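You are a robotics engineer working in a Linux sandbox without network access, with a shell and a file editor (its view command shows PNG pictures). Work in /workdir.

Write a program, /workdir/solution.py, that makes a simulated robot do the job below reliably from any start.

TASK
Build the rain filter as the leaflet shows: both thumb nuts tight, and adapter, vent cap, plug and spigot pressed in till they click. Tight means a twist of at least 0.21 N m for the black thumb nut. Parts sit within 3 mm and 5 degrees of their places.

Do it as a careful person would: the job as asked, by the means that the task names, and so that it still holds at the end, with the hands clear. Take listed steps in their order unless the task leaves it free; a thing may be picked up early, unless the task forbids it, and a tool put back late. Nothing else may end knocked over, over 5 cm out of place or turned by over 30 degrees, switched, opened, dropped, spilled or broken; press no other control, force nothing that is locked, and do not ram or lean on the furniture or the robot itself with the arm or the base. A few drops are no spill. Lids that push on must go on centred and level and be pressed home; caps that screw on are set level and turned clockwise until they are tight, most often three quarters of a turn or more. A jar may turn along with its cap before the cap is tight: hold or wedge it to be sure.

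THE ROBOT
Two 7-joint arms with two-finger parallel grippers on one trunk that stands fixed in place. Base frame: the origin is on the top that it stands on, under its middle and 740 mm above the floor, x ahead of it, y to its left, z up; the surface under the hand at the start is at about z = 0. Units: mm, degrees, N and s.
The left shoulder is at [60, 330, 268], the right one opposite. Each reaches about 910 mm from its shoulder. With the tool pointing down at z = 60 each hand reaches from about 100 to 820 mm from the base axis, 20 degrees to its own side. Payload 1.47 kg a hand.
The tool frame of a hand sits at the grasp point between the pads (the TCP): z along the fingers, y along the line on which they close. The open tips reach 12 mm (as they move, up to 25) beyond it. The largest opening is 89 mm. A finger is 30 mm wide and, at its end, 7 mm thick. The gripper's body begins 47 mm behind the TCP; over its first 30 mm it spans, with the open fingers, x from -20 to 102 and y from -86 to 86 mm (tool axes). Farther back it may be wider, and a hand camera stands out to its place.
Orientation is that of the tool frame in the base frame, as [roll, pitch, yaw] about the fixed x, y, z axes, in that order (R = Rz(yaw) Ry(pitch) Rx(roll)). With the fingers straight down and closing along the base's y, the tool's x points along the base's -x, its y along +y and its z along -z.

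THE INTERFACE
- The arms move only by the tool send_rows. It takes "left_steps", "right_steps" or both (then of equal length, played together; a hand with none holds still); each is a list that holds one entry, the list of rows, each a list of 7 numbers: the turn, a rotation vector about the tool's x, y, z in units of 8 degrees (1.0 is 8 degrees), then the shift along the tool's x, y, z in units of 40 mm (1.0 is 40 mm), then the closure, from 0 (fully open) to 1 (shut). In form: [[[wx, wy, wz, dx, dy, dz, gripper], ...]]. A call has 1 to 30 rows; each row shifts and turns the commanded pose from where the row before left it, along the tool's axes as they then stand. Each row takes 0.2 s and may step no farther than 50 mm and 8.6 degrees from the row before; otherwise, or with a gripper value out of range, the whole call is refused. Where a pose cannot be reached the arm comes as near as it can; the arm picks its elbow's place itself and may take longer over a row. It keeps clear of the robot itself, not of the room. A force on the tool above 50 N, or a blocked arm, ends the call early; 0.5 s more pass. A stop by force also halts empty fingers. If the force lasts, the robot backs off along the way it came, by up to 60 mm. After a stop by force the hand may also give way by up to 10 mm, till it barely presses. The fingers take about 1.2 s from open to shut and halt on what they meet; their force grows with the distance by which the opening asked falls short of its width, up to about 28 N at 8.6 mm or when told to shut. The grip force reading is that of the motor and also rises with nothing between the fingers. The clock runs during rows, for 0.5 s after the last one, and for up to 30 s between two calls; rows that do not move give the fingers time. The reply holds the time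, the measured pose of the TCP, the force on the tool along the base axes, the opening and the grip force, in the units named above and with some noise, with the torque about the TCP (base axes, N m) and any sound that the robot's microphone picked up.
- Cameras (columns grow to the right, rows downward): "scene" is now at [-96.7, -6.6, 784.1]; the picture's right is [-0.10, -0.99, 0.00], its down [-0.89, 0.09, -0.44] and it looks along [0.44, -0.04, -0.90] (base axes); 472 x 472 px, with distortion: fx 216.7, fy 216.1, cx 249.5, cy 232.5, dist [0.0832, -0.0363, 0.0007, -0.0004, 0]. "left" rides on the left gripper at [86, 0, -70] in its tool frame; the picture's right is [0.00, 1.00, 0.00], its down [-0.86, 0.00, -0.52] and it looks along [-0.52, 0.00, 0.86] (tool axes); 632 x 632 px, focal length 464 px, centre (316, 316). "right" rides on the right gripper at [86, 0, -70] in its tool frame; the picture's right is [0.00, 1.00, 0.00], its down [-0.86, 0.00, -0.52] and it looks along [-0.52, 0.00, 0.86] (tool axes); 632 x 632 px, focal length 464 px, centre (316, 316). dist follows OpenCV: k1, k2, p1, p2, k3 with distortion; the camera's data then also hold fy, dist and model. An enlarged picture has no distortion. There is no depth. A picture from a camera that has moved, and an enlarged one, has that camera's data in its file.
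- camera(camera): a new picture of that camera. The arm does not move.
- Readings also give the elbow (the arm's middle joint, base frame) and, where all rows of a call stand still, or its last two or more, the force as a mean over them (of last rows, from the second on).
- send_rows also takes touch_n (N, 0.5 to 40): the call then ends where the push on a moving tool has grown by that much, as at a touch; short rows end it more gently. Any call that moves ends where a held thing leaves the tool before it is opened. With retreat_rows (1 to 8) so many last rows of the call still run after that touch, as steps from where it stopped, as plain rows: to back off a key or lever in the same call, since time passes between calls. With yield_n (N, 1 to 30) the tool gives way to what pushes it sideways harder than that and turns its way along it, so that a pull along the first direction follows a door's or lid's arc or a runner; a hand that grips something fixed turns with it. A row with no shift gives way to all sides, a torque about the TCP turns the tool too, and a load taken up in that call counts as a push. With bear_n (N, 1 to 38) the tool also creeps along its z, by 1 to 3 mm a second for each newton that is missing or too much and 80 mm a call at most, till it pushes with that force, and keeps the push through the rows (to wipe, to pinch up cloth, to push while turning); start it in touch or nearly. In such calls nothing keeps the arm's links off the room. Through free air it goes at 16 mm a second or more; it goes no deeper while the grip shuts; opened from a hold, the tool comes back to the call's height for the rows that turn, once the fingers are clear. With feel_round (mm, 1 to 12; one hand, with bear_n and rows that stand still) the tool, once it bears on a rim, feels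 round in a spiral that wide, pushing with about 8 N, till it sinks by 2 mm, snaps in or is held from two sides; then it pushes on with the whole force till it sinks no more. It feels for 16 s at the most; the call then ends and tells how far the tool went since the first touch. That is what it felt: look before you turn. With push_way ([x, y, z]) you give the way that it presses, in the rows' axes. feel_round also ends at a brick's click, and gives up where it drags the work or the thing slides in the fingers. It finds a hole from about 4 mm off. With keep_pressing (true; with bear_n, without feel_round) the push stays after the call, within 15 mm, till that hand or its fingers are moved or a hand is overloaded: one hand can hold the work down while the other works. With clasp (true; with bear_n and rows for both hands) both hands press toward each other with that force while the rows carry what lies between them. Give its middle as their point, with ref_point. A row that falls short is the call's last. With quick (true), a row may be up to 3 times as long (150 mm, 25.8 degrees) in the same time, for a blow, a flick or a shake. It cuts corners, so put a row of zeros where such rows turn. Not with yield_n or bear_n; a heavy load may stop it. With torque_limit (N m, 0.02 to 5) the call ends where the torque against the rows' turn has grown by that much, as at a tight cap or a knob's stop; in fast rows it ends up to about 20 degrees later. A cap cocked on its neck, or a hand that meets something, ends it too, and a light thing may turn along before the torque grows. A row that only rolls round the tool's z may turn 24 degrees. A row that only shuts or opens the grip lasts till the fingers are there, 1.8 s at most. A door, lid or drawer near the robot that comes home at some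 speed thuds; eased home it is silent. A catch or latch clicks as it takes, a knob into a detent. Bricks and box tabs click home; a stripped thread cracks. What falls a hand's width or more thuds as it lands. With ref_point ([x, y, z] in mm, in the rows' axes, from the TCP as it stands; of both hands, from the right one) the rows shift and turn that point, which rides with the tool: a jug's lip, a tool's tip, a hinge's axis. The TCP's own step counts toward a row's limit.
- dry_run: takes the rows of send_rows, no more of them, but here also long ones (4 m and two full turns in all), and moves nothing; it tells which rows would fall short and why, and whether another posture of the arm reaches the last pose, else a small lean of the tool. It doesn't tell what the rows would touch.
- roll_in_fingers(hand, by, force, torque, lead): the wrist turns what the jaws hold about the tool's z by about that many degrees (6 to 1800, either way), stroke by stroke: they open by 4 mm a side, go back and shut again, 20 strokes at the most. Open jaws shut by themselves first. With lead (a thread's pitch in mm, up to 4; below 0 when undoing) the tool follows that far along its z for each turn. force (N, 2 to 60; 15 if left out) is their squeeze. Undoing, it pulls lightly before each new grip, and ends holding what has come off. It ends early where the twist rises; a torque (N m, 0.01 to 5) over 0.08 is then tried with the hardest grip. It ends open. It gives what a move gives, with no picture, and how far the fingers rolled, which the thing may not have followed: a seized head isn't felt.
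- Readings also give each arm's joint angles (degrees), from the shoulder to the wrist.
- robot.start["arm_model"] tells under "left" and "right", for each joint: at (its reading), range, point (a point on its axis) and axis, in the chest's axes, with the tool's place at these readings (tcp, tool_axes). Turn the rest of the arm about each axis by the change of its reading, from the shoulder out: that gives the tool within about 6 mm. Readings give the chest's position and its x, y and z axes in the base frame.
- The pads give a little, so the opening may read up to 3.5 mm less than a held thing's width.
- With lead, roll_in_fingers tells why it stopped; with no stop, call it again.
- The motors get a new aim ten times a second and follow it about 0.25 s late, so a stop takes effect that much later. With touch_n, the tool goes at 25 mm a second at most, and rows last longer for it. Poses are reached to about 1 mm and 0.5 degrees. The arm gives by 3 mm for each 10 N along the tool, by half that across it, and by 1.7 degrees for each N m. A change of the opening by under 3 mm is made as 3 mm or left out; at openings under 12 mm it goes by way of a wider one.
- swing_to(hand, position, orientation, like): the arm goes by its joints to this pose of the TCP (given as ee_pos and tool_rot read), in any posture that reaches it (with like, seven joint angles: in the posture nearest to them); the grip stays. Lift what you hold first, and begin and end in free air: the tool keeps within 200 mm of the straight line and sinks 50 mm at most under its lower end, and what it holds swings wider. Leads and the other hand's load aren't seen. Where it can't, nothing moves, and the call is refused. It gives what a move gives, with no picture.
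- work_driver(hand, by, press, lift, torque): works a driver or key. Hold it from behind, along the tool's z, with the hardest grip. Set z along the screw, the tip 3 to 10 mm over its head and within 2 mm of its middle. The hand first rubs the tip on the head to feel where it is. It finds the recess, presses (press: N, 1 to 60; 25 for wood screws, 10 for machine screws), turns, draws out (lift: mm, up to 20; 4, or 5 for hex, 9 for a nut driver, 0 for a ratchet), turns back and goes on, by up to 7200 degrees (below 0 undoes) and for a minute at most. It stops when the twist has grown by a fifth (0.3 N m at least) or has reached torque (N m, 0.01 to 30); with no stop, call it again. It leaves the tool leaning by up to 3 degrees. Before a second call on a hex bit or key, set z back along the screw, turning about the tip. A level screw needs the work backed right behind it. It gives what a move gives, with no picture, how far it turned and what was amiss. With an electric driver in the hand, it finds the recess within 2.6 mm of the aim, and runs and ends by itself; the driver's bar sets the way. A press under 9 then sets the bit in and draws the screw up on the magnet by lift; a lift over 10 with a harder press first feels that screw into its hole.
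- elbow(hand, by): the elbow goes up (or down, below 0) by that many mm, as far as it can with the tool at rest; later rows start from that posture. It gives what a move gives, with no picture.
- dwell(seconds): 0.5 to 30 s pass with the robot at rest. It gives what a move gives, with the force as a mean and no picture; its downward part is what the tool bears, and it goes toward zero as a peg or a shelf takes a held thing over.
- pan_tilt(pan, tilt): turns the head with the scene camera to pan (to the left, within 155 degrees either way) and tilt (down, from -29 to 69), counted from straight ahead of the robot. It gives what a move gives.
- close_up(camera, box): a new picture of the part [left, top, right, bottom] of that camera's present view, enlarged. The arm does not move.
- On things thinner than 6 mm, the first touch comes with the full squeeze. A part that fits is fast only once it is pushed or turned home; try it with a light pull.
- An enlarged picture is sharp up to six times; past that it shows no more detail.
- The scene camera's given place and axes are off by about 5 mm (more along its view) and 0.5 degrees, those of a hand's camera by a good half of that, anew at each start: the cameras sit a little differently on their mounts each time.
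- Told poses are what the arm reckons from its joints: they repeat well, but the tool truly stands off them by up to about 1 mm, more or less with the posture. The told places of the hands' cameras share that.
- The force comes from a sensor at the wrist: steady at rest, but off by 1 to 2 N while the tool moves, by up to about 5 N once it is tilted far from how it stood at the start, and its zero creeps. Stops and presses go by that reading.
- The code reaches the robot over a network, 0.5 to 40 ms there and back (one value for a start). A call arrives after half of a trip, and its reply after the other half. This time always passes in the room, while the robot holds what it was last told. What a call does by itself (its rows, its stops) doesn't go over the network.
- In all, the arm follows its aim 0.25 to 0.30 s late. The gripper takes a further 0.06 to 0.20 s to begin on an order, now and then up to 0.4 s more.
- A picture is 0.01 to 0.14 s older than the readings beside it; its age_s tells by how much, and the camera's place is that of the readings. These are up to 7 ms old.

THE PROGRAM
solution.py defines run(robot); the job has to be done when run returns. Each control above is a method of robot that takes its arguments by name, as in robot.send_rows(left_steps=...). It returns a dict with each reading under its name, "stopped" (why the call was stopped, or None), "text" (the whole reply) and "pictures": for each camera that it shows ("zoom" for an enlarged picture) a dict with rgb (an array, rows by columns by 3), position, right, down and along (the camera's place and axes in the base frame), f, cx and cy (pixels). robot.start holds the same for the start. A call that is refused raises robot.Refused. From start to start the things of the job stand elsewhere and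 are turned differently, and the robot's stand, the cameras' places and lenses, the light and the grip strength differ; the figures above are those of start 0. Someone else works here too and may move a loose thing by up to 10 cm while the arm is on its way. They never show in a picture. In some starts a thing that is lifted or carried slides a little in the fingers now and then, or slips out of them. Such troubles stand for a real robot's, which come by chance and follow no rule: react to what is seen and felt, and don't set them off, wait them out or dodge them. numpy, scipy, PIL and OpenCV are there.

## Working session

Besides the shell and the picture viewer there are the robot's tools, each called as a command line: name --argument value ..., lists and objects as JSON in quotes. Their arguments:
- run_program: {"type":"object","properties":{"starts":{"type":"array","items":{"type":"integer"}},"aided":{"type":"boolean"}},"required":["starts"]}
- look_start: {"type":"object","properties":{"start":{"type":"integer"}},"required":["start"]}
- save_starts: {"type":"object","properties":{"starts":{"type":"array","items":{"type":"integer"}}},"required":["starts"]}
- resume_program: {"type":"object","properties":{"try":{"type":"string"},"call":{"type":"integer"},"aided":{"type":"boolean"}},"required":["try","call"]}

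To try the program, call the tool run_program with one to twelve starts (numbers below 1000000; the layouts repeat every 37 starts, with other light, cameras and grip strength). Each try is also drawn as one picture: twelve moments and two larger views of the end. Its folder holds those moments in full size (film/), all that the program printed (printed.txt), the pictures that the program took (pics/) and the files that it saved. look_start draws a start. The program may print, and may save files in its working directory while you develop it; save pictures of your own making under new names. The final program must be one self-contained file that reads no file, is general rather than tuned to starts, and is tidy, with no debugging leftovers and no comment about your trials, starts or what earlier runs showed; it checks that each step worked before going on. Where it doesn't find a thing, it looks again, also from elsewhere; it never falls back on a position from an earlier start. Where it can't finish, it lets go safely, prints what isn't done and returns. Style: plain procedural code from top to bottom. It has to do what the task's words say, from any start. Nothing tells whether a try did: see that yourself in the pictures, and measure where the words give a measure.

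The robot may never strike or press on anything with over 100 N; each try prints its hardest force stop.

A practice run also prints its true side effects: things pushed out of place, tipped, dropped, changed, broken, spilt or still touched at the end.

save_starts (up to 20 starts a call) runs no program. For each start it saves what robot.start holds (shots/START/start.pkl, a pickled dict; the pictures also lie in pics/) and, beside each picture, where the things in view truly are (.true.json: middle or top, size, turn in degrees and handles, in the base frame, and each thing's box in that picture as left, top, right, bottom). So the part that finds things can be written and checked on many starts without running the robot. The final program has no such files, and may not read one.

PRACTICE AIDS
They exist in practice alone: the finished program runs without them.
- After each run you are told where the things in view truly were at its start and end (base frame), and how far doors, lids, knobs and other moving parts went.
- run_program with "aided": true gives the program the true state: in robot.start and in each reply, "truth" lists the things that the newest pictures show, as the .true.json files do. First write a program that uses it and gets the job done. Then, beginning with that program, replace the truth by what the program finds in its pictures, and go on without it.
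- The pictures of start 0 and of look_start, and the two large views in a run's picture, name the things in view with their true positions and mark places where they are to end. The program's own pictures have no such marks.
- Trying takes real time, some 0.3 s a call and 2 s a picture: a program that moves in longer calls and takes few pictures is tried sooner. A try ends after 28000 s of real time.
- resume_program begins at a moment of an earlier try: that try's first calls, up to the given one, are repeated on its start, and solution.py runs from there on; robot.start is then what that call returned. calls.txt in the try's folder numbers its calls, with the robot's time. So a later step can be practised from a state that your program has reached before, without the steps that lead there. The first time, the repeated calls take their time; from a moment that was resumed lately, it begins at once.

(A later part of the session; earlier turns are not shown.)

```bash
cd /workdir && cat src/h_looking.py src/g_finding.py
```

```text
# ---------------------------------------------------------------- looking about

def camera_pose(shot):
    return frame(shot["position"], np.transpose([shot["right"], shot["down"], shot["along"]]))


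def snap(job):
    return call(job, "camera", camera=job.working)["pictures"][job.working]


def look(job):
    """A picture by the working hand's camera."""
    hand = job.working
    robot = placed(finger_shape(width(job, hand)), tool(job, hand))
    for side, arm in job.arms.items():
        balls = zip(arm["ball_link"], arm["ball_radius"], link_balls(arm, posture(job, side))[0])
        robot += [ball(radius, frame(place)) for link, radius, place in balls if link < 4]
    return picture_from(snap(job), tool(job, hand) @ job.mounts[hand], robot)


def calibrate(job):
    """Correct the working camera's place on its hand by where the finger tips show at three openings."""
    hand, sights = job.working, []
    for opening in (15, 50, OPEN):
        set_grip(job, opening)
        ribs = finger_shape(width(job, hand))[1::4]
        sights.append((picture_from(snap(job), job.mounts[hand], []), pad_shape(width(job, hand)), ribs))
    rough = fit(sights, frame(), (3, 3, 4, 0.3, 0.3, 0.3), 36)[0]
    fits = [fit(sights, shift(*rough[:2, 3], along), (2, 2, 2, 0.3, 0.3, 0.3), 16) for along in range(-15, 16, 3)]
    pose, share = max(fits, key=lambda found: found[1])
    if share > 0.42:
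        job.mounts[hand] = inverse(pose) @ job.mounts[hand]
        job.calibrated.add(hand)


def view(job, target, far, hands=HANDS, tilt=0.0, bearing=0.0):
    """Bring a camera to look at a point, from above or tilted toward a bearing; give its picture, if any, in a list."""
    wanted = (turn(z=bearing) @ turn(y=tilt))[:3, 2]
    ways = [turn()] + [spin @ turn(y=lean) for lean in (15, 30, 45) for spin in spins(8)]
    aims = np.array([frame(target) @ way @ spin @ turn(x=180) @ shift(z=-far) for way in ways for spin in spins(8)])
    options = []
    for hand in hands:
        poses = aims @ inverse(job.mounts[hand] @ turn(x=10))
        obstacles = room(job) + arm_shape(job, other(hand), PARKED)
        angles, costs = reach(job, hand, poses, obstacles)
        costs += (np.degrees(np.arccos(np.clip(-aims[:, :3, 2] @ wanted, -1, 1))) / 12) ** 2 + (hand != job.working) * 2
        costs += np.abs((angles - posture(job, hand)) * JOINT_WEIGHT).max(1) / 40
        costs[clearance(obstacles, carry_each(poses, hand_points(OPEN, 10))) < 20] = np.inf
        options += [(costs[k], hand, angles[k]) for k in np.argsort(costs)[:3] if np.isfinite(costs[k])]
    for cost, hand, angles in sorted(options, key=lambda option: option[0]):
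        try:
            work_with(job, hand)
            travel(job, angles)
        except Trouble as trouble:
            print("trying another view:", trouble)
            continue
        if hand not in job.calibrated:
            calibrate(job)
        set_grip(job, OPEN)
        return [look(job)]
    return []


def view_bench(job, tilt=0.0, bearing=0.0):
    """Pictures of the bench all round the housing."""
    spots = [(x * way, y, 0) for y, way in ((210, 1), (-50, -1), (-320, 1)) for x in (195, 0, -195)]
    return [picture for spot in spots
            for picture in view(job, carry(job.places["housing"] @ shift(35), spot), 400, tilt=tilt, bearing=bearing)]


def survey(job):
    """Find the housing, what stands round it and the parts."""
    job.places["anything"], pictures = frame(), []
    for ahead in (330, 430, 230):
        for hand, side in (("right", -1), ("left", 1)):
            for y in (450, 150):
                pictures += view(job, (ahead, side * y, 0), 560, [hand])
        if "housing" in job.places or find_fixture(job, "housing", pictures, shift(290), (120, 600)):
            if all(name in job.places or find_fixture(job, name, pictures, job.places["housing"] @ middle, reach)
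                   for name, (middle, reach) in SURROUNDINGS.items()):
                break
    else:
        raise Trouble("the housing and the things round it were not found")
    del job.places["anything"]
    job.places["stand"] = shift(z=-STAND_TOP) @ job.places["lid"]
    job.places["neighbours"] = job.places["verge"] = job.places["housing"]
    pictures = view_bench(job)
    for name in COLOURS:
        if name != "lid":
            find_part(job, name, pictures)


def search(job, name):
    """Look for a part from all sides of where it was last, then all over the bench and round the likeliest spots.
    At first only a good match counts."""
    def found_round(spot, least):
        pictures = [picture for tilt, bearing in ((0, 0), (33, 180), (33, 60), (33, -60))
                    for picture in view(job, spot * (1, 1, 0), 330, tilt=tilt, bearing=bearing)]
        return pictures and find_part(job, name, pictures, least)

    if name in job.last_seen and found_round(job.last_seen[name], 0.38):
        return
    for tilt, bearing, least in ((0, 0, 0.33), (30, 90, LIKELY), (30, -90, LIKELY)):
        if pictures := view_bench(job, tilt, bearing):
            spots = likely_spots(job, name, pictures)[:2]
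            if find_part(job, name, pictures, least + 0.05) or any(found_round(spot, least) for spot in spots):
                return
    raise Trouble("it is nowhere to be seen")


# ---------------------------------------------------------------- finding things in pictures

# Round which place, seen from the housing, and how far along x and y each big thing is looked for.
SURROUNDINGS = {"lid": (shift(150, 0, STAND_TOP), (60, 100)), "rack": (shift(90, 270), (100, 80)),
                "board": (shift(60, -280), (100, 80)), "leaflet": (shift(260), (100, 200))}
FLOORS = np.array([0.0, 8.0, FLOOR, STAND_TOP, STAND_TOP + 5, RIM + 5])
# Red over green and green over blue as logarithms; then how much it counts to be brighter than the bench.
GREEN, BLACK, WHITE = (-0.5, 0.45, 0), (0, -0.03, -1), (0.02, 0, 1)
COLOURS = {"ball": (0.71, 0.78, 0), "basket": GREEN, "lid": (-0.04, -0.06, 0),
           "coarse screen": (0.25, 0.95, 0), "fine screen": (-0.35, -0.45, 0), "weir plate": (0.03, 0, -0.5),
           "plug": (0.96, 0.08, 0), "spigot": GREEN, "first nut": BLACK, "second nut": BLACK,
           "adapter": WHITE, "vent cap": WHITE}
SKINS = {name: skin(SHAPES[name], 8 if name == "lid" else 4) for name in COLOURS}
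SKINS.update({name: SKINS[name][distance(SHAPES[name][1:], SKINS[name]) > 1] for name in SLOTS})
MIDDLES = {name: (points.min(0) + points.max(0)) / 2 for name, points in SKINS.items()}
SQUAT = (*NUTS, "vent cap")  # these look much the same however they lie
SURE, LIKELY = 0.45, 0.27


def resting(name, tipped, count, span=360):
    """A part on the bench at the origin, tipped in one way and turned in several."""
    points = carry(tipped, SKINS[name])
    low, high = points.min(0), points.max(0)
    return [turn(z=span * k / count) @ shift(*-(low + high)[:2] / 2, -low[2]) @ tipped for k in range(count)]


UPRIGHT, UPSIDE_DOWN, LYING = turn(), turn(x=180), turn(y=90)
REST_WAYS = {"basket": [(UPRIGHT, 1), (turn(y=87), 24), (UPSIDE_DOWN, 1)],
             "ball": [(UPRIGHT, 1)], "lid": [(UPRIGHT, 60)],
             "adapter": [(UPRIGHT, 15, 180), (UPSIDE_DOWN, 15, 180), (LYING, 24), (turn(x=90), 24)],
             "vent cap": [(UPRIGHT, 1), (turn(y=30), 8), (LYING, 24), (UPSIDE_DOWN, 1)],
             "plug": [(LYING, 18), (UPSIDE_DOWN, 1)], "spigot": [(LYING, 24), (UPRIGHT, 1)],
             **{name: [(UPRIGHT, 1), (UPSIDE_DOWN, 1), (LYING, 18)] for name in NUTS},
             **{name: [(turn(x=90), 30), (UPRIGHT, 15, 180), (LYING, 30), (UPSIDE_DOWN, 15, 180)] for name in SLOTS}}
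RESTS = {name: [resting(name, *way) for way in ways] for name, ways in REST_WAYS.items()}


def likeness(rgb, name):
    """From 0 to 1, how well these colours suit a part."""
    red, blue, bright = COLOURS[name]
    logs = np.log(rgb + 0.08)
    leeway = 0.16 + 0.27 * np.hypot(red, blue)
    off = np.hypot(logs[..., 0] - logs[..., 1] - red, logs[..., 1] - logs[..., 2] - blue) / leeway
    tone = bright * (logs.mean(-1) + 0.2)
    return np.exp(-off ** 2 / 2 - off ** 4 / 6) * (1 / (1 + np.exp(-4 * tone)) if bright else 1)


def whiteness(rgb):
    return np.log(rgb.min(-1) + 0.08)


def place_of(job, name):
    """Where a part belongs."""
    return job.places[SEATS[name][0]] @ SEATS[name][1]


def hiders(job, picture, *names):
    """The shape of all else that may hide these things in a picture."""
    shape = picture.robot + room(job, without=[*names, *ZONES])[len(BENCH):]
    if job.held and job.held.name not in names:
        shape += placed(SHAPES[job.held.name], tool(job, job.working) @ job.held.pose)
    return shape


def shown(job, picture, name, points):
    """Which of these points near a thing the picture shows."""
    free = in_sight(points, picture.eye[:3, 3], hiders(job, picture, name))
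    return free & in_picture(picture, project(picture, points))


def match(job, name, pictures, pose, spread, axes=None):
    """Fit a part near a pose, with the spread along the base's or the given axes; give the pose and, from 0 to 1,
    how well its edges and colour agree with the pictures."""
    middle = frame(carry(pose, MIDDLES[name]), axes)
    own = inverse(middle) @ pose
    sights = [(picture, placed(SHAPES[name], own), hiders(job, picture, name)) for picture in pictures]
    scale = max(picture.f / np.linalg.norm(picture.eye[:3, 3] - middle[:3, 3]) for picture in pictures)
    middle, share = fit(sights, middle, spread, int(np.clip(2.5 * max(spread[:3]) * scale, 6, 40)))
    if len(sights) > 1:
        share = np.mean([fit([sight], middle, (0.6, 0.6, 0.6, 0.01, 0.01, 0.01), 0)[1] for sight in sights])
    pose, colours = middle @ own, []
    for picture, shape, others in sights:
        points = carry(pose, SKINS[name])
        points = points[in_picture(picture, project(picture, points))]
        points = points[in_sight(points, picture.eye[:3, 3], placed(shape, middle) + others)]
        colours += list(likeness(sample(picture.rgb, project(picture, points)[None])[0], name)) if len(points) else []
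    return pose, share * np.sqrt(np.mean(sorted(colours)[len(colours) // 3:])) if len(colours) > 10 else 0.0


def stands_out(pictures, place):
    """From 0 to 1, how much whiter than its surroundings a small thing at this place is."""
    ring = loop(1, 1, 1, 0.4)[0] @ np.eye(2, 3)
    inner, outer = (np.mean([np.median(whiteness(sample(picture.rgb, project(picture, place + radius * ring)[None])))
                             for picture in pictures]) for radius in (5, 21))
    return np.clip((inner - outer) / 0.3, 0, 1)


def match_resting(job, name, pictures, pose):
    """Fit a part as it rests there, or tilted or raised if that agrees clearly better. To float or to sink costs."""
    level = match(job, name, pictures, pose, (3, 3, 0.2, 0.3, 0.3, 6))
    if level[1] < 0.1:
        return level[0], 0.0
    loose = match(job, name, pictures, pose, (3, 3, 3, 8, 8, 8))
    loose = match(job, name, pictures, loose[0], (1.5, 1.5, 1.5, 8, 8, 8))
    about, found = room(job, without=[name, "verge"]), []
    for (pose, score), loss in ((level, 0.0), (loose, 0.12 if name in SLOTS else 0.05)):
        middle = carry(pose, MIDDLES[name])
        score *= stands_out(pictures, middle + 7 * UP) if name == "vent cap" else 1
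        gap = clearance(about, carry(pose, SKINS[name]))
        loss += max(0.04 * (gap - 2), -0.1 * (gap + 1.5), 0)
        found.append((pose, score - loss - (distance(about, middle) < 0)))
    return max(found, key=lambda each: each[1])


def lone_patches(image, narrow, long):
    """How much each place of an image stands out against most of a ring round it."""
    inner, outer = (cv2.GaussianBlur(image, (0, 0), narrow * part) for part in (0.2, 0.08))
    ring = np.rint(loop(*[long * 0.68] * 3, long * 0.4)[0]).astype(int)
    return inner - np.sort([np.roll(outer, way, (0, 1)) for way in ring], axis=0)[-4]


def blob_image(picture, name, size):
    """How much each place, at half size, looks like a patch of the part's colour and size, or like its dark hole."""
    rgb, scale = picture.rgb[::2, ::2], picture.f / picture.eye[2, 3] / 2
    if name == "adapter":
        return lone_patches(likeness(rgb, NUTS[0]), 41 * scale, 41 * scale)
    if name == "vent cap":
        return lone_patches(ndimage.grey_opening(whiteness(rgb), int(11 * scale) + 1), 24 * scale, 24 * scale)
    blob = lone_patches(likeness(rgb, name), size[:2].min() * scale, size[:2].max() * scale)
    return blob + 2 * lone_patches(-whiteness(rgb), 9 * scale, 9 * scale) if name in NUTS else blob


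def likely_spots(job, name, pictures):
    """Places on the bench or on things where the part may rest, the likeliest first."""
    size = np.ptp(carry(RESTS[name][0][0], SKINS[name]), axis=0)
    blobs, spots, height = [blob_image(picture, name, size) for picture in pictures], [], size[2] * 0.6
    for picture, blob in zip(pictures, blobs):
        rows, columns = np.nonzero((blob == ndimage.maximum_filter(blob, 9)) & (blob > 0.02))
        best = np.argsort(-blob[rows, columns])[:40]
        pixels = 2 * np.c_[columns, rows][best]
        rays = np.c_[(pixels - picture.middle) / picture.f, np.ones(len(best))] @ picture.eye[:3, :3].T
        spots += [picture.eye[:3, 3] + rays * (floor + height - picture.eye[2, 3]) / rays[:, 2:] for floor in FLOORS]
    spots, about = np.vstack(spots), room(job, without=[name, "verge"])
    flat = [solid for solid in about if solid["half"][:2].min() > 20 and solid["at"][2, 2] > 0.99 and not solid["wall"]]
    borne = (distance(flat, spots - (height - 1) * UP) > 0) & (distance(flat, spots - (height + 1) * UP) < 0)
    spots = spots[borne & (np.abs(spots[:, 0] - 290) < 350) & (distance(about, spots) > 3)]
    if not len(spots):
        return []
    seen = np.array([shown(job, picture, name, spots) for picture in pictures])
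    values = seen * [sample(blob, project(picture, spots)[None] / 2)[0] for picture, blob in zip(pictures, blobs)]
    chosen = []
    for k in np.argsort(-values.sum(0) / (seen.sum(0) + 0.7)):
        if seen[:, k].any() and all(np.linalg.norm((spots[k] - spots[j]) * (1, 1, 3)) > 20 for j in chosen):
            chosen.append(k)
    return [spots[k] - height * UP for k in chosen[:6]]


def best_pictures(job, name, pictures, pose):
    """The three nearest pictures that show much of a part at this pose."""
    points = carry(pose, SKINS[name][::7])
    points = points[points[:, 2] >= np.median(points[:, 2])]
    good = [picture for picture in pictures if shown(job, picture, name, points).mean() > 0.4]
    return sorted(good, key=lambda picture: np.linalg.norm(picture.eye[:3, 3] - pose[:3, 3]))[:3]


def settled(name, pose):
    """A pose that is nearly upright or lying, and nearly on a floor, made exactly so."""
    tilt = angle_from_up(pose[:3, 2])
    off = tilt - 90 * np.rint(tilt / 90)
    middle = frame(carry(pose, MIDDLES[name]))
    level = middle @ turn(*unit(np.cross(pose[:3, 2], UP)) * off) @ inverse(middle) @ pose
    sink = min(FLOORS - carry(level, SKINS[name])[:, 2].min(), key=abs)
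    return shift(z=sink) @ level if abs(off) < 6 and abs(sink) < 3 else pose


def agreement(picture, layers, seen, spread):
    """For each set of rim points, points a step along the rim and skin points: how much of the rim lies on edges,
    how much of the skin has the right colour, and how much of either is seen."""
    pixels = project(picture, spread).reshape(len(spread), 3, -1, 2)
    along = pixels[:, 1] - pixels[:, 0]
    way = np.rint(np.arctan2(along[..., 1], along[..., 0]) / np.pi * 8).astype(int) % 8
    rim, _, patch = np.clip(pixels / 2, 0, picture.size // 2 - 1).astype(int).transpose(1, 3, 0, 2)
    rim_seen, _, patch_seen = seen.reshape(len(spread), 3, -1).transpose(1, 0, 2)
    on_edges, in_colour = layers[way, rim[1], rim[0]] * rim_seen, layers[8, patch[1], patch[0]] * patch_seen
    return np.mean([on_edges, in_colour, rim_seen, patch_seen], axis=2)


def tumbled(job, name, pictures, spot):
    """By narrowing random tries, the poses near a spot, leaning in any way, that best suit its colours and edges."""
    rng, size = job.chance, np.ptp(SKINS[name], axis=0).max()
    rims, tangents = outline(SHAPES[name], 900 * UP, 2)
    rim, patch = rng.choice(len(rims), 50), rng.choice(len(SKINS[name]), 50)
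    points = np.vstack([rims[rim], rims[rim] + tangents[rim], SKINS[name][patch]]) - MIDDLES[name]
    step, corner = size / 12, spot - np.array([1.25, 1.25, 0.7]) * size
    grid = corner + step * (np.indices((30, 30, 30)).reshape(3, -1).T + 0.5)
    gaps = distance(room(job, without=[name, "verge"]), grid)
    seen = [shown(job, picture, name, grid) for picture in pictures]
    colours = [likeness(picture.rgb[::2, ::2], name) for picture in pictures]
    images = [[*edge_images(picture) * ndimage.maximum_filter(colour, 7), colour]
              for picture, colour in zip(pictures, colours)]
    turns = Rotation.random(15000, random_state=rng)
    places = spot + rng.uniform((-1, -1, 0), (1, 1, 1.6), (len(turns), 3)) * size / 2
    for scatter in np.geomspace(1, 0.1, 14):
        spread, sums = (points @ turns.as_matrix().transpose(0, 2, 1) + places[:, None]).astype(np.float32), 0
        cells = np.clip((spread - corner) / step, 0, 29).astype(int) @ (900, 30, 1)
        for picture, layers, visible in zip(pictures, images, seen):
            blur = size * scatter * picture.f / np.linalg.norm(picture.eye[:3, 3] - spot) / 40
            blurred = np.array([cv2.GaussianBlur(layer, (0, 0), blur) for layer in layers])
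            sums += agreement(picture, blurred, visible[cells], spread)
        edges, colour = sums[:2] / (sums[2:] + 0.2 * len(pictures))
        sunk = np.maximum(-gaps[cells].min(1) - step / 2 - 6 * scatter, 0)
        order, chosen = np.argsort(sunk / 50 - (edges * np.hypot(1, blur / 1.5) + 0.1) * colour), []
        while len(order) and len(chosen) < 100 * scatter:
            chosen.append(order[0])
            apart = np.linalg.norm(spread[order, :6] - spread[order[0], :6], axis=2).max(1)
            order = order[apart > size * (0.1 + 0.15 * scatter)]
        poses = [frame(places[k], turns[k].as_matrix()) @ frame(-MIDDLES[name]) for k in chosen]
        parents = np.resize(chosen, 5000)
        noise = rng.normal(0, scatter, (len(parents), 6)) * (np.arange(len(parents)) >= len(chosen))[:, None]
        places = places[parents] + size / 10 * noise[:, :3]
        turns = Rotation.from_rotvec(0.25 * noise[:, 3:]) * turns[parents]
    return poses


def fallen_lid(job, pictures):
    """Groups of poses for a lid that has fallen on or beside its stand or the housing, level or tipped sideways."""
    for tips in ((0,), both_ways(8, 16, 24, 32), both_ways(40, 48, 56, 64, 72, 80)):
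        for floor in (STAND_TOP, RIM, 0):
            poses = [job.places["housing"] @ shift(65, 0, floor) @ turn(z=angle) @ resting("lid", turn(y=tip), 1)[0]
                     for tip in tips for angle in range(-18, 19, 3)]
            swept = sweep(pictures, LID, poses, np.arange(-170, 171, 5), np.arange(-50, 51, 5), 12, from_above=True)
            yield [(pose, 0.0) for pose, score in sorted(swept, key=lambda found: -found[1])[:4]]


def guesses(job, name, pictures, before):
    """Groups of poses that a part may have, the likeliest first; each pose with what it gains for being expected."""
    if before is not None:
        yield [(settled(name, before), 0.2 if name in SLOTS else 0.1)]
    elif name in SLOTS:
        yield [(job.places["rack"] @ shift(0, y, 8), 0.25) for y in (-42, 0, 42)]
    if name == "lid":
        yield from fallen_lid(job, best_pictures(job, name, pictures, job.places["stand"] @ shift(-65, 0, RIM)))
    elif name in job.last_seen:
        yield [(place_of(job, name), 0.0)]
    spots = likely_spots(job, name, pictures)
    if before is not None:
        points = carry(before, SKINS[name])
        spots.insert(0, np.array([*points.mean(0)[:2], FLOORS[np.abs(FLOORS - points[:, 2].min()).argmin()]]))
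    elif name in job.last_seen:
        below = np.c_[np.tile(job.last_seen[name][:2], (len(FLOORS), 1)), FLOORS]
        spots.insert(2, below[distance(room(job, without=ZONES), below - UP) < 0][-1])
    steps = np.linspace(-0.4, 0.4, 29) * np.ptp(SKINS[name], axis=0).max().clip(max=100)
    for some, tries in ((spots[:1], 24), (spots[1:2], 12), (spots[2:], 4)):
        for spot in some[:2] if name in job.last_seen and name not in ("ball", "lid") else []:
            showing = [picture for picture in pictures if in_picture(picture, project(picture, spot))]
            if len(showing) > 2:
                yield [(settled(name, pose), -0.05) for pose in tumbled(job, name, showing[:4], spot)]
        for rank, rests in enumerate(RESTS[name]):
            for spot in some:
                showing = best_pictures(job, name, pictures, frame(spot) @ rests[0])
                swept = sweep(showing, SHAPES[name], [frame(spot) @ rest for rest in rests], steps, steps, 4)
                swept = sorted(swept, key=lambda found: -found[1])[:tries if name in SQUAT else 4]
                yield [(pose, -0.05 * bool(rank)) for pose, score in swept]


def rate(job, name, pictures, pose, gain):
    """A part fitted near a guessed pose, with its score."""
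    showing = best_pictures(job, name, pictures, pose)
    pose, score = match_resting(job, name, showing, pose) if showing else (pose, 0.0)
    score -= 0.12 * sum(np.linalg.norm(miss - pose[:3, 3]) < 12 for miss in job.misses[name])
    score -= 0.1 * (len(showing) == 1 and gain <= 0)
    return SimpleNamespace(pose=pose, gain=gain, score=score, worth=score + gain)


def find_part(job, name, pictures, least=LIKELY):
    """Note where the pictures show a part resting; tell whether they do."""
    best, plain = None, 0.15 * (name in ("lid", "vent cap"))  # many things resemble these
    for group in guesses(job, name, pictures, job.places.pop(name, None)):
        for found in (rate(job, name, pictures, *guess) for guess in group):
            enough = least + plain if found.gain <= 0 else least - 0.15 * (name in SLOTS)
            if found.score > enough and (not best or found.worth > best.worth):
                best = found
        if best and best.worth > SURE + plain:
            break
    if best and (name in SQUAT or name in SLOTS and best.gain <= 0):
        flipped = settled(name, best.pose @ shift(*2 * MIDDLES[name]) @ UPSIDE_DOWN)
        twin = rate(job, name, pictures, flipped, max(best.gain - 0.07, -0.05))
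        best = twin if twin.worth > best.worth else best
    if best:
        job.places[name] = best.pose
    return bool(best)


def find_fixture(job, name, pictures, middle, reach):
    """Note where, within reach of a place, the pictures show the outline of a big thing; tell whether they do."""
    swept = sweep(pictures, SHAPES[name], [middle @ turn(z=angle) for angle in range(-20, 21, 4)],
                  *(np.arange(-far, far + 1, 6) for far in reach), 14, from_above=True)
    sights = [(picture, SHAPES[name], hiders(job, picture, name)) for picture in pictures]
    pose, share = fit(sights, max(swept, key=lambda found: found[1])[0], (5, 5, 0.1, 0.01, 0.01, 2))
    if share > 0.3:
        job.places[name] = pose
    return share > 0.3
```

```bash
cd /workdir && cat src/a_geometry.py src/b_shapes.py
```

```text
"""Builds the rain filter of the leaflet.

The hand cameras find the housing and the parts by fitting the edges of their shapes to pictures. Each part is then
taken in a grip that also suits its seat, carried there on a free way, set in by touch and pressed or screwed home.
Every step is checked by sight, force or sound, and done again if it did not work."""
from itertools import product
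from types import SimpleNamespace

import cv2
import numpy as np
from numpy.linalg import inv as inverse
from scipy import ndimage
from scipy.sparse.csgraph import dijkstra
from scipy.spatial.transform import Rotation

UP = np.array([0.0, 0.0, 1.0])


# ---------------------------------------------------------------- poses (4 x 4, mm and degrees)

def frame(place=(0, 0, 0), axes=None):
    pose = np.eye(4)
    pose[:3, 3] = place
    if axes is not None:
        pose[:3, :3] = axes
    return pose


def shift(x=0.0, y=0.0, z=0.0):
    return frame((x, y, z))


def turn(x=0.0, y=0.0, z=0.0):
    """The pose that turns by this rotation vector."""
    return frame(axes=cv2.Rodrigues(np.radians([float(x), float(y), float(z)]))[0])


def carry(pose, points):
    return np.asarray(points, float) @ pose[:3, :3].T + pose[:3, 3]


def carry_each(poses, points):
    return points @ poses[:, :3, :3].transpose(0, 2, 1) + poses[:, None, :3, 3]


def turn_of(pose):
    return np.degrees(Rotation.from_matrix(pose[:3, :3]).as_rotvec())


def nudged(pose, by):
    """The pose shifted by by[:3] and turned by by[3:], both in its own axes."""
    return pose @ shift(*by[:3]) @ turn(*by[3:])


def unit(v):
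    return v / np.maximum(np.linalg.norm(v, axis=-1, keepdims=True), 1e-9)


def angle_from_up(v):
    return np.degrees(np.arccos(np.clip(v[..., 2], -1, 1)))


def read_pose(readings, hand):
    axes = Rotation.from_euler("xyz", readings[hand + "_tool_rot"], degrees=True).as_matrix()
    return frame(readings[hand + "_ee_pos"], axes)


# ---------------------------------------------------------------- shapes: lists of prisms

def prism(half_x, half_y, low, high, corner=0.0, wall=0.0, at=None, edges=True):
    """An upright prism on a rounded rectangle; hollow if it has a wall. Edges tells which of them show in pictures."""
    at = np.eye(4) if at is None else at
    return dict(half=np.array([half_x, half_y, (high - low) / 2]), corner=corner, wall=wall,
                at=at @ shift(z=(low + high) / 2), edges=edges)


def block(xs, ys, zs, **more):
    middle = shift(np.mean(xs), np.mean(ys))
    return prism(np.ptp(xs) / 2, np.ptp(ys) / 2, min(zs), max(zs), at=middle, **more)


def rod(radius, low, high, bore=0.0, **more):
    return prism(radius, radius, low, high, radius, radius - bore if bore else 0.0, **more)


def ball(radius, at=None):
    return rod(radius, -radius, radius, at=at, edges="ball")


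def placed(shape, pose):
    return [dict(solid, at=pose @ solid["at"]) for solid in shape]


def distance(shape, points):
    """Signed distance of each point from the shape."""
    points = np.asarray(points, np.float32)
    nearest = np.full(points.shape[:-1], 1e3, np.float32)
    for solid in shape:
        at = solid["at"].astype(np.float32)
        local = np.abs((points - at[:3, 3]) @ at[:3, :3]) - solid["half"].astype(np.float32)
        x, y, z = local[..., 0] + solid["corner"], local[..., 1] + solid["corner"], local[..., 2]
        if solid["edges"] == "ball":
            nearest = np.minimum(nearest, np.sqrt(x * x + y * y + (z + solid["corner"]) ** 2) - solid["corner"])
            continue
        side = np.hypot(np.maximum(x, 0), np.maximum(y, 0)) + np.minimum(np.maximum(x, y), 0) - solid["corner"]
        if solid["wall"]:
            side = np.abs(side + solid["wall"] / 2) - solid["wall"] / 2
        away = np.hypot(np.maximum(side, 0), np.maximum(z, 0)) + np.minimum(np.maximum(side, z), 0)
        nearest = np.minimum(nearest, away)
    return nearest


def clearance(shape, points, radii=0.0, enough=30.0):
    """For each set of points (or balls), its least distance from the shape, up to enough."""
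    flat = np.asarray(points, np.float32).reshape(-1, 3)
    gaps = np.full(len(flat), 1e3, np.float32)
    low, high, beyond = flat.min(0), flat.max(0), enough + np.max(radii)
    x, y, z = flat.T.copy()
    for solid in shape:
        middle, reach = solid["at"][:3, 3], np.abs(solid["at"][:3, :3]) @ solid["half"] + beyond
        if (middle + reach > low).all() and (middle - reach < high).all():
            near = np.flatnonzero((np.abs(x - float(middle[0])) < reach[0]) & (np.abs(y - float(middle[1])) < reach[1])
                                  & (np.abs(z - float(middle[2])) < reach[2]))
            gaps[near] = np.minimum(gaps[near], distance([solid], flat[near]))
    return np.minimum((gaps.reshape(np.shape(points)[:-1]) - radii).min(-1), enough)


def loop(half_x, half_y, corner, step):
    """Points and tangents round a rounded rectangle."""
    points, tangents = [], []
    for k in range(4):
        out = np.array([np.cos(k * np.pi / 2), np.sin(k * np.pi / 2)])
        along = np.array([-out[1], out[0]])
        reach, span = ((half_x, half_y - corner), (half_y, half_x - corner))[k % 2]
        count = int(round(2 * span / step))
        for s in (np.arange(count) + 0.5) / max(count, 1) * 2 - 1:
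            points.append(out * reach + along * span * s)
            tangents.append(along)
        count = int(np.ceil(corner * np.pi / 2 / step))
        for a in (np.arange(count) + 0.5) / max(count, 1) * np.pi / 2:
            points.append(out * (reach - corner + corner * np.cos(a)) + along * (span + corner * np.sin(a)))
            tangents.append(along * np.cos(a) - out * np.sin(a))
    return np.reshape(points, (-1, 2)), np.reshape(tangents, (-1, 2))


def outline(shape, eye, step):
    """Points and tangents on the edges of a shape, and on its contours as seen from eye."""
    points, tangents = [], []
    for solid in shape:
        if not solid["edges"]:
            continue
        (half_x, half_y, half_z), corner, wall = solid["half"], solid["corner"], solid["wall"]
        seen_from = carry(inverse(solid["at"]), eye)
        own, ways = [], []
        if solid["edges"] == "ball":
            far = np.linalg.norm(seen_from)
            ring, way = loop(*[half_x * np.sqrt(1 - (half_x / far) ** 2)] * 3, step)
            across = unit(np.cross(seen_from, [0.6, 0.8, 0.0]))
            plane = np.array([across, np.cross(seen_from / far, across)])
            own, ways = [ring @ plane + seen_from * (half_x / far) ** 2], [way @ plane]
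        elif solid["edges"] == "dome":
            ring, way = loop(half_x, half_y, corner, step / 2)
            above = seen_from[2] - half_z
            skyline = (((seen_from[:2] - ring) * ring).sum(1) * 0.8 / corner + above) * above < 0
            own, ways = [np.c_[ring, np.full(len(ring), half_z)][skyline]], [np.c_[way, np.zeros(len(ring))][skyline]]
        else:
            for inset in (0.0, wall) if wall else (0.0,):
                ring, way = loop(half_x - inset, half_y - inset, max(corner - inset, 0), step)
                for z in {"top": [half_z], "bottom": [-half_z], "sides": []}.get(solid["edges"], [-half_z, half_z]):
                    own.append(np.c_[ring, np.full(len(ring), z)])
                    ways.append(np.c_[way, np.zeros(len(ring))])
            posts = []
            if corner == 0:
                posts = [(half_x * a, half_y * b) for a in (-1, 1) for b in (-1, 1)]
            elif corner == half_x == half_y and np.hypot(*seen_from[:2]) > corner:
                graze = np.arccos(corner / np.hypot(*seen_from[:2]))
                bearing = np.arctan2(seen_from[1], seen_from[0])
                posts = [(corner * np.cos(a), corner * np.sin(a)) for a in (bearing - graze, bearing + graze)]
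            count = int(round(2 * half_z / step)) if solid["edges"] in (True, "sides") else 0
            for post in posts if count else []:
                own.append(np.c_[np.tile(post, (count, 1)), ((np.arange(count) + 0.5) / count * 2 - 1) * half_z])
                ways.append(np.tile(UP, (count, 1)))
        if own:
            points.append(carry(solid["at"], np.vstack(own)))
            tangents.append(np.vstack(ways) @ solid["at"][:3, :3].T)
    return np.vstack(points), np.vstack(tangents)


def in_sight(points, eye, shape):
    """Which points the shape does not hide from eye."""
    if not len(points):
        return np.zeros(0, bool)
    middle = points.mean(0)
    line = np.linspace(middle, eye, 12)
    beam = np.linspace(np.linalg.norm(points - middle, axis=1).max(), 0, 12) + np.linalg.norm(eye - middle) / 20
    apart = np.linalg.norm(np.array([solid["at"][:3, 3] for solid in shape])[:, None] - line, axis=2) - beam
    shape = [solid for solid, gap in zip(shape, apart.min(1)) if gap < np.linalg.norm(solid["half"])]
    way = unit(eye - points)
    whole = np.linalg.norm(eye - points, axis=1)
    gone = np.full(len(points), 0.6)
    free = np.ones(len(points), bool)
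    for k in range(20):
        active = np.flatnonzero(free & (gone < whole - 5))
        if not len(active):
            break
        gap = distance(shape, points[active] + way[active] * gone[active, None])
        free[active] = gap > -0.08
        gone[active] += np.maximum(gap, 0.6 + 0.25 * k)
    return free


# ---------------------------------------------------------------- what the things look like

RIM = 95.0                     # top of the housing's walls
FLOOR = 20.0                   # its inner floor
STAND_TOP = 50.0               # where the lid lies at first
BASKET_Y, BALL_Y, STUD_Y = 72.0, -82.0, 138.0
PORTS = {"plug": shift(-61, BASKET_Y, 42) @ turn(y=-90), "spigot": shift(-61, BALL_Y, 60) @ turn(y=-90)}
NUTS = ("first nut", "second nut")
SLOTS = {"weir plate": 20.0, "coarse screen": -10.0, "fine screen": -40.0}
NUT_WIDTH, NUT_PITCH, NUT_TRAVEL = 29.4, 1.25, 7.5
# In the leaflet's order: what takes the part, the part's pose there at the first touch, how deep it goes in
# and from how far it comes.
SEATS = {
    "basket": ("housing", shift(0, BASKET_Y, FLOOR), 14, 85),
    "ball": ("housing", shift(0, BALL_Y, FLOOR + 18), 8, 70),
    **{name: ("housing", shift(0, y, FLOOR), RIM - FLOOR, 100) for name, y in SLOTS.items()},
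    "lid": ("housing", shift(z=RIM), 20, 45),
    **{name: ("housing", shift(0, side * STUD_Y, RIM + 5 + NUT_TRAVEL), 7, 35) for name, side in zip(NUTS, (1, -1))},
    "adapter": ("lid", shift(0, BASKET_Y, 8.3), 14, 35),
    "vent cap": ("lid", shift(0, BALL_Y, 7.3), 10, 35),
    **{name: ("housing", port @ shift(z=1.8), 10, 17) for name, port in PORTS.items()},
}

HOUSING = [prism(49, 114, 0, RIM, wall=4.1, edges="top"), prism(45, 110, 0, FLOOR, edges=False),
           rod(30, 0, 30, 27.7, at=shift(y=BASKET_Y), edges="top"),
           rod(23.55, 0, 46, 21.2, at=shift(y=BALL_Y), edges="top"),
           *[rod(13, -13, 0, 9.6, at=port, edges="top") for port in PORTS.values()],
           *[block((-11.7, 11.7), (side * 114, side * 149.8), (0, 94.2), edges="top") for side in (-1, 1)],
           *[block((-11.6, 11.6), (side * 150, side * 171.8), (-20, 4.4), edges="top") for side in (-1, 1)],
           *[rod(3.8, RIM, 114.5, at=shift(y=side * STUD_Y), edges="sides") for side in (-1, 1)],
           *[block((side * 39.5, side * 46), (-46.5, 26.5), (0, RIM), edges=False) for side in (-1, 1)]]
LID = [prism(49.2, 114, 0, 5, edges="top"), prism(5.2, 31.6, 5, 26.1, edges="top"), prism(6, 32, 5, 25, edges=False),
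       rod(28, 5, 22.2, 25.5, at=shift(y=BASKET_Y), edges="top"), rod(6.4, 5, 17, at=shift(y=BALL_Y), edges="top"),
       *[block((-13.9, 13.9), (side * 114, side * 151.8), (0, 5), edges="top") for side in (-1, 1)],
       *[rod(4.75, 0, 5, at=shift(y=side * STUD_Y), edges="top") for side in (-1, 1)]]
WEIR, SCREEN = ([prism(44, 3, 0, 72), prism(37, 3, sill, 60)] for sill in (38, 6))  # a plate and its window
NUT = [rod(14.65, 4, 16), rod(8, 0, 4), rod(4.3, 0, 16, edges="ends")]
STOPPER = [rod(13, 0, 22), rod(8, -10, 0, edges="sides"), rod(6.7, -13, -10, edges="bottom")]
SHAPES = {
    "housing": HOUSING, "lid": LID, "weir plate": WEIR, "coarse screen": SCREEN, "fine screen": SCREEN,
    "basket": [rod(28, 58, 72, 25.7), rod(24.3, 0, 8), rod(26, 8, 58, 24, edges=False)],
    "ball": [ball(18)],
    "first nut": NUT, "second nut": NUT,
    "adapter": [prism(40.3, 28.9, 20, 43, 11, 2.6), rod(24.5, 0, 21.5, 20.5), rod(28.5, 20, 23, 22, edges=False),
                prism(40, 28.6, 20, 23, 11, 6, edges=False),
                *[block((side * 22, side * 36), (-24, 24), (20, 23), edges=False) for side in (-1, 1)]],
    "vent cap": [rod(12, 0, 16), rod(9.6, 0, 10, edges="bottom"), rod(8.3, 16, 19, edges="dome")],
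    "plug": STOPPER, "spigot": STOPPER + [rod(6.5, 22, 41), rod(3.9, -13, 41, edges="ends")],
    "stand": [prism(47, 100, 0, STAND_TOP)],
    "rack": [prism(52, 65, -20, 8, edges="top"),
             *[block((side * 45, side * 52), (-60, 60), (8, 30), edges="top") for side in (-1, 1)],
             *[block((side * 39, side * 45), (y - 1, y + 1), (8, 30), edges=False)
               for side in (-1, 1) for y in (-47, -37, -5, 5, 37, 47)],
             *[rod(3.5, 8, 9, at=shift(y=y), edges="top") for y in (-20, 20)]],
    "board": [prism(104.8, 69.8, -20, 8, edges="top"), rod(12.5, 8, 11, 10, at=shift(67.5, 36), edges="top"),
              *[rod(3.5, 8, 16.5, at=shift(5, y), edges="top") for y in (-36, 36)],
              *[block((-85, -52), (y - 2, y + 2), (8, 12.5), edges="top") for y in (-44, -28, 28, 44)]],
    "leaflet": [prism(148, 210, -40, 0, at=turn(y=-63) @ shift(148), edges="top"),
                block((20, 193), (-210, 210), (0, 30), edges=False)],
}
# Spaces that the arms keep out of: the work places next door, the verge before them (into which only the fingers
# dip, after a part that lies there), and the whole bench as long as it is not known.
ZONES = {"neighbours": [block((-150, 600), (-1400, -560), (0, 120)), block((220, 600), (-1400, -470), (0, 270)),
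                        block((-300, 600), (400, 1400), (0, 60))],
         "verge": [block((-150, 600), (-560, -455), (0, 45))],
         "anything": [block((130, 740), (-1400, 1400), (0, 130)), block((220, 740), (-1400, 1400), (0, 275))]}
SHAPES.update(ZONES)
BENCH = [block((-500, 1500), (-2000, 2000), (-100, 0)), block((735, 900), (-2000, 2000), (0, 1500))]
TRUNK = [rod(50, 0, 50), rod(36, 50, 85), block((-80, 67), (-32, 32), (80, 103)),
         rod(16, 0, 720, at=shift(-12, 0, 100) @ turn(y=-9)), block((-160, -70), (-45, 45), (740, 830)),
         *[rod(radius, 0, top, at=shift(60, y)) for y in (-330, 330) for radius, top in ((64, 22), (50, 160))],
         *[block((-38, 20), (y - 24, y + 24), (0, 62)) for y in (-330, 330)]]
# A hand without its fingers, with its camera.
HAND_BODY = [prism(26, 52, -85, -47, 10), prism(36, 52, -150, -85, 25), rod(40, -200, -150),
             block((-57, -28), (-17, 17), (-119, -79)), prism(14, 14, -13, 13, at=shift(91, 0, -80) @ turn(y=-31)),
             prism(30, 6, -6, 6, at=shift(58, 0, -104) @ turn(y=-31))]
# The robot keeps its hands, taken as a few balls, out of these columns round its arms' feet.
ARM_BASES = [rod(radius, low, high, at=shift(60, y))
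             for y in (-330, 330) for radius, low, high in ((70, 0, 200), (78, 200, 330))]
HULL_PLACES = np.array([(0, 0, 18), (0, 0, -100), (0, 0, -150), (0, -75, -45), (0, 75, -45), (108, 0, -75)])
HULL_RADII = np.array([23.6, 54, 54, 2, 2, 4])


def tip_reach(opening):
    """How far the finger tips reach beyond the TCP."""
    return np.sqrt(53 ** 2 - (opening / 2 - 9.6) ** 2) - 28.1


def pad_shape(opening):
    """The finger tips as the hand's camera sees them."""
    solids = []
    for side in (-1, 1):
        at = shift(0, side * opening / 2, tip_reach(opening) - 19.9) @ turn(x=-90 * side)
        solids += [prism(14.65, 18.63, 0, 2, 3, at=at), prism(15.65, 18.3, 2, 7, 1.2, at=at, edges="top")]
    return solids


def finger_shape(opening):
    """Of each finger: its tip, the rib behind that, its shank and the link to the hand."""
    tip, inner = tip_reach(opening), opening / 2
    knuckle = np.array([np.interp(opening, (0, 45, 89), places) for places in ((51, 70, 86), (-37, -49, -66))])
    solids = []
    for side in (-1, 1):
        link = (knuckle - (inner + 13, tip - 43)) * (side, 1)
        at = shift(0, side * (inner + 13), tip - 43) @ turn(x=-np.degrees(np.arctan2(link[0], link[1])))
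        solids += [block((-15.3, 15.3), (side * inner, side * (inner + 7)), (tip - 41, tip)),
                   block((-9, 9), (side * (inner + 7), side * (inner + 13)), (tip - 41, tip - 10), edges=False),
                   block((-15, 15), (side * (inner + 3), side * (inner + 15)), (-50, tip - 41), edges=False),
                   prism(8, 6, 0, np.hypot(*link), at=at @ shift(y=side * 6), edges=False)]
    return solids


def skin(shape, step):
    """Points spread over the surface of a shape."""
    points = []
    for solid in shape:
        half_x, half_y, half_z = solid["half"]
        corners = [] if solid["corner"] else [(a * half_x, b * half_y) for a in (-1, 1) for b in (-1, 1)]
        ring = np.vstack([loop(half_x, half_y, solid["corner"], step)[0], *corners])
        layers = [np.c_[ring, np.full(len(ring), z)] for z in np.linspace(-half_z, half_z, int(half_z / step) + 2)]
        if solid["edges"] == "ball":
            latitudes = np.linspace(-1.5, 1.5, 9)
            layers = [np.c_[ring * np.cos(a), np.full(len(ring), half_z * np.sin(a))] for a in latitudes]
        points.append(carry(solid["at"], np.vstack(layers)))
    return np.vstack(points)
```

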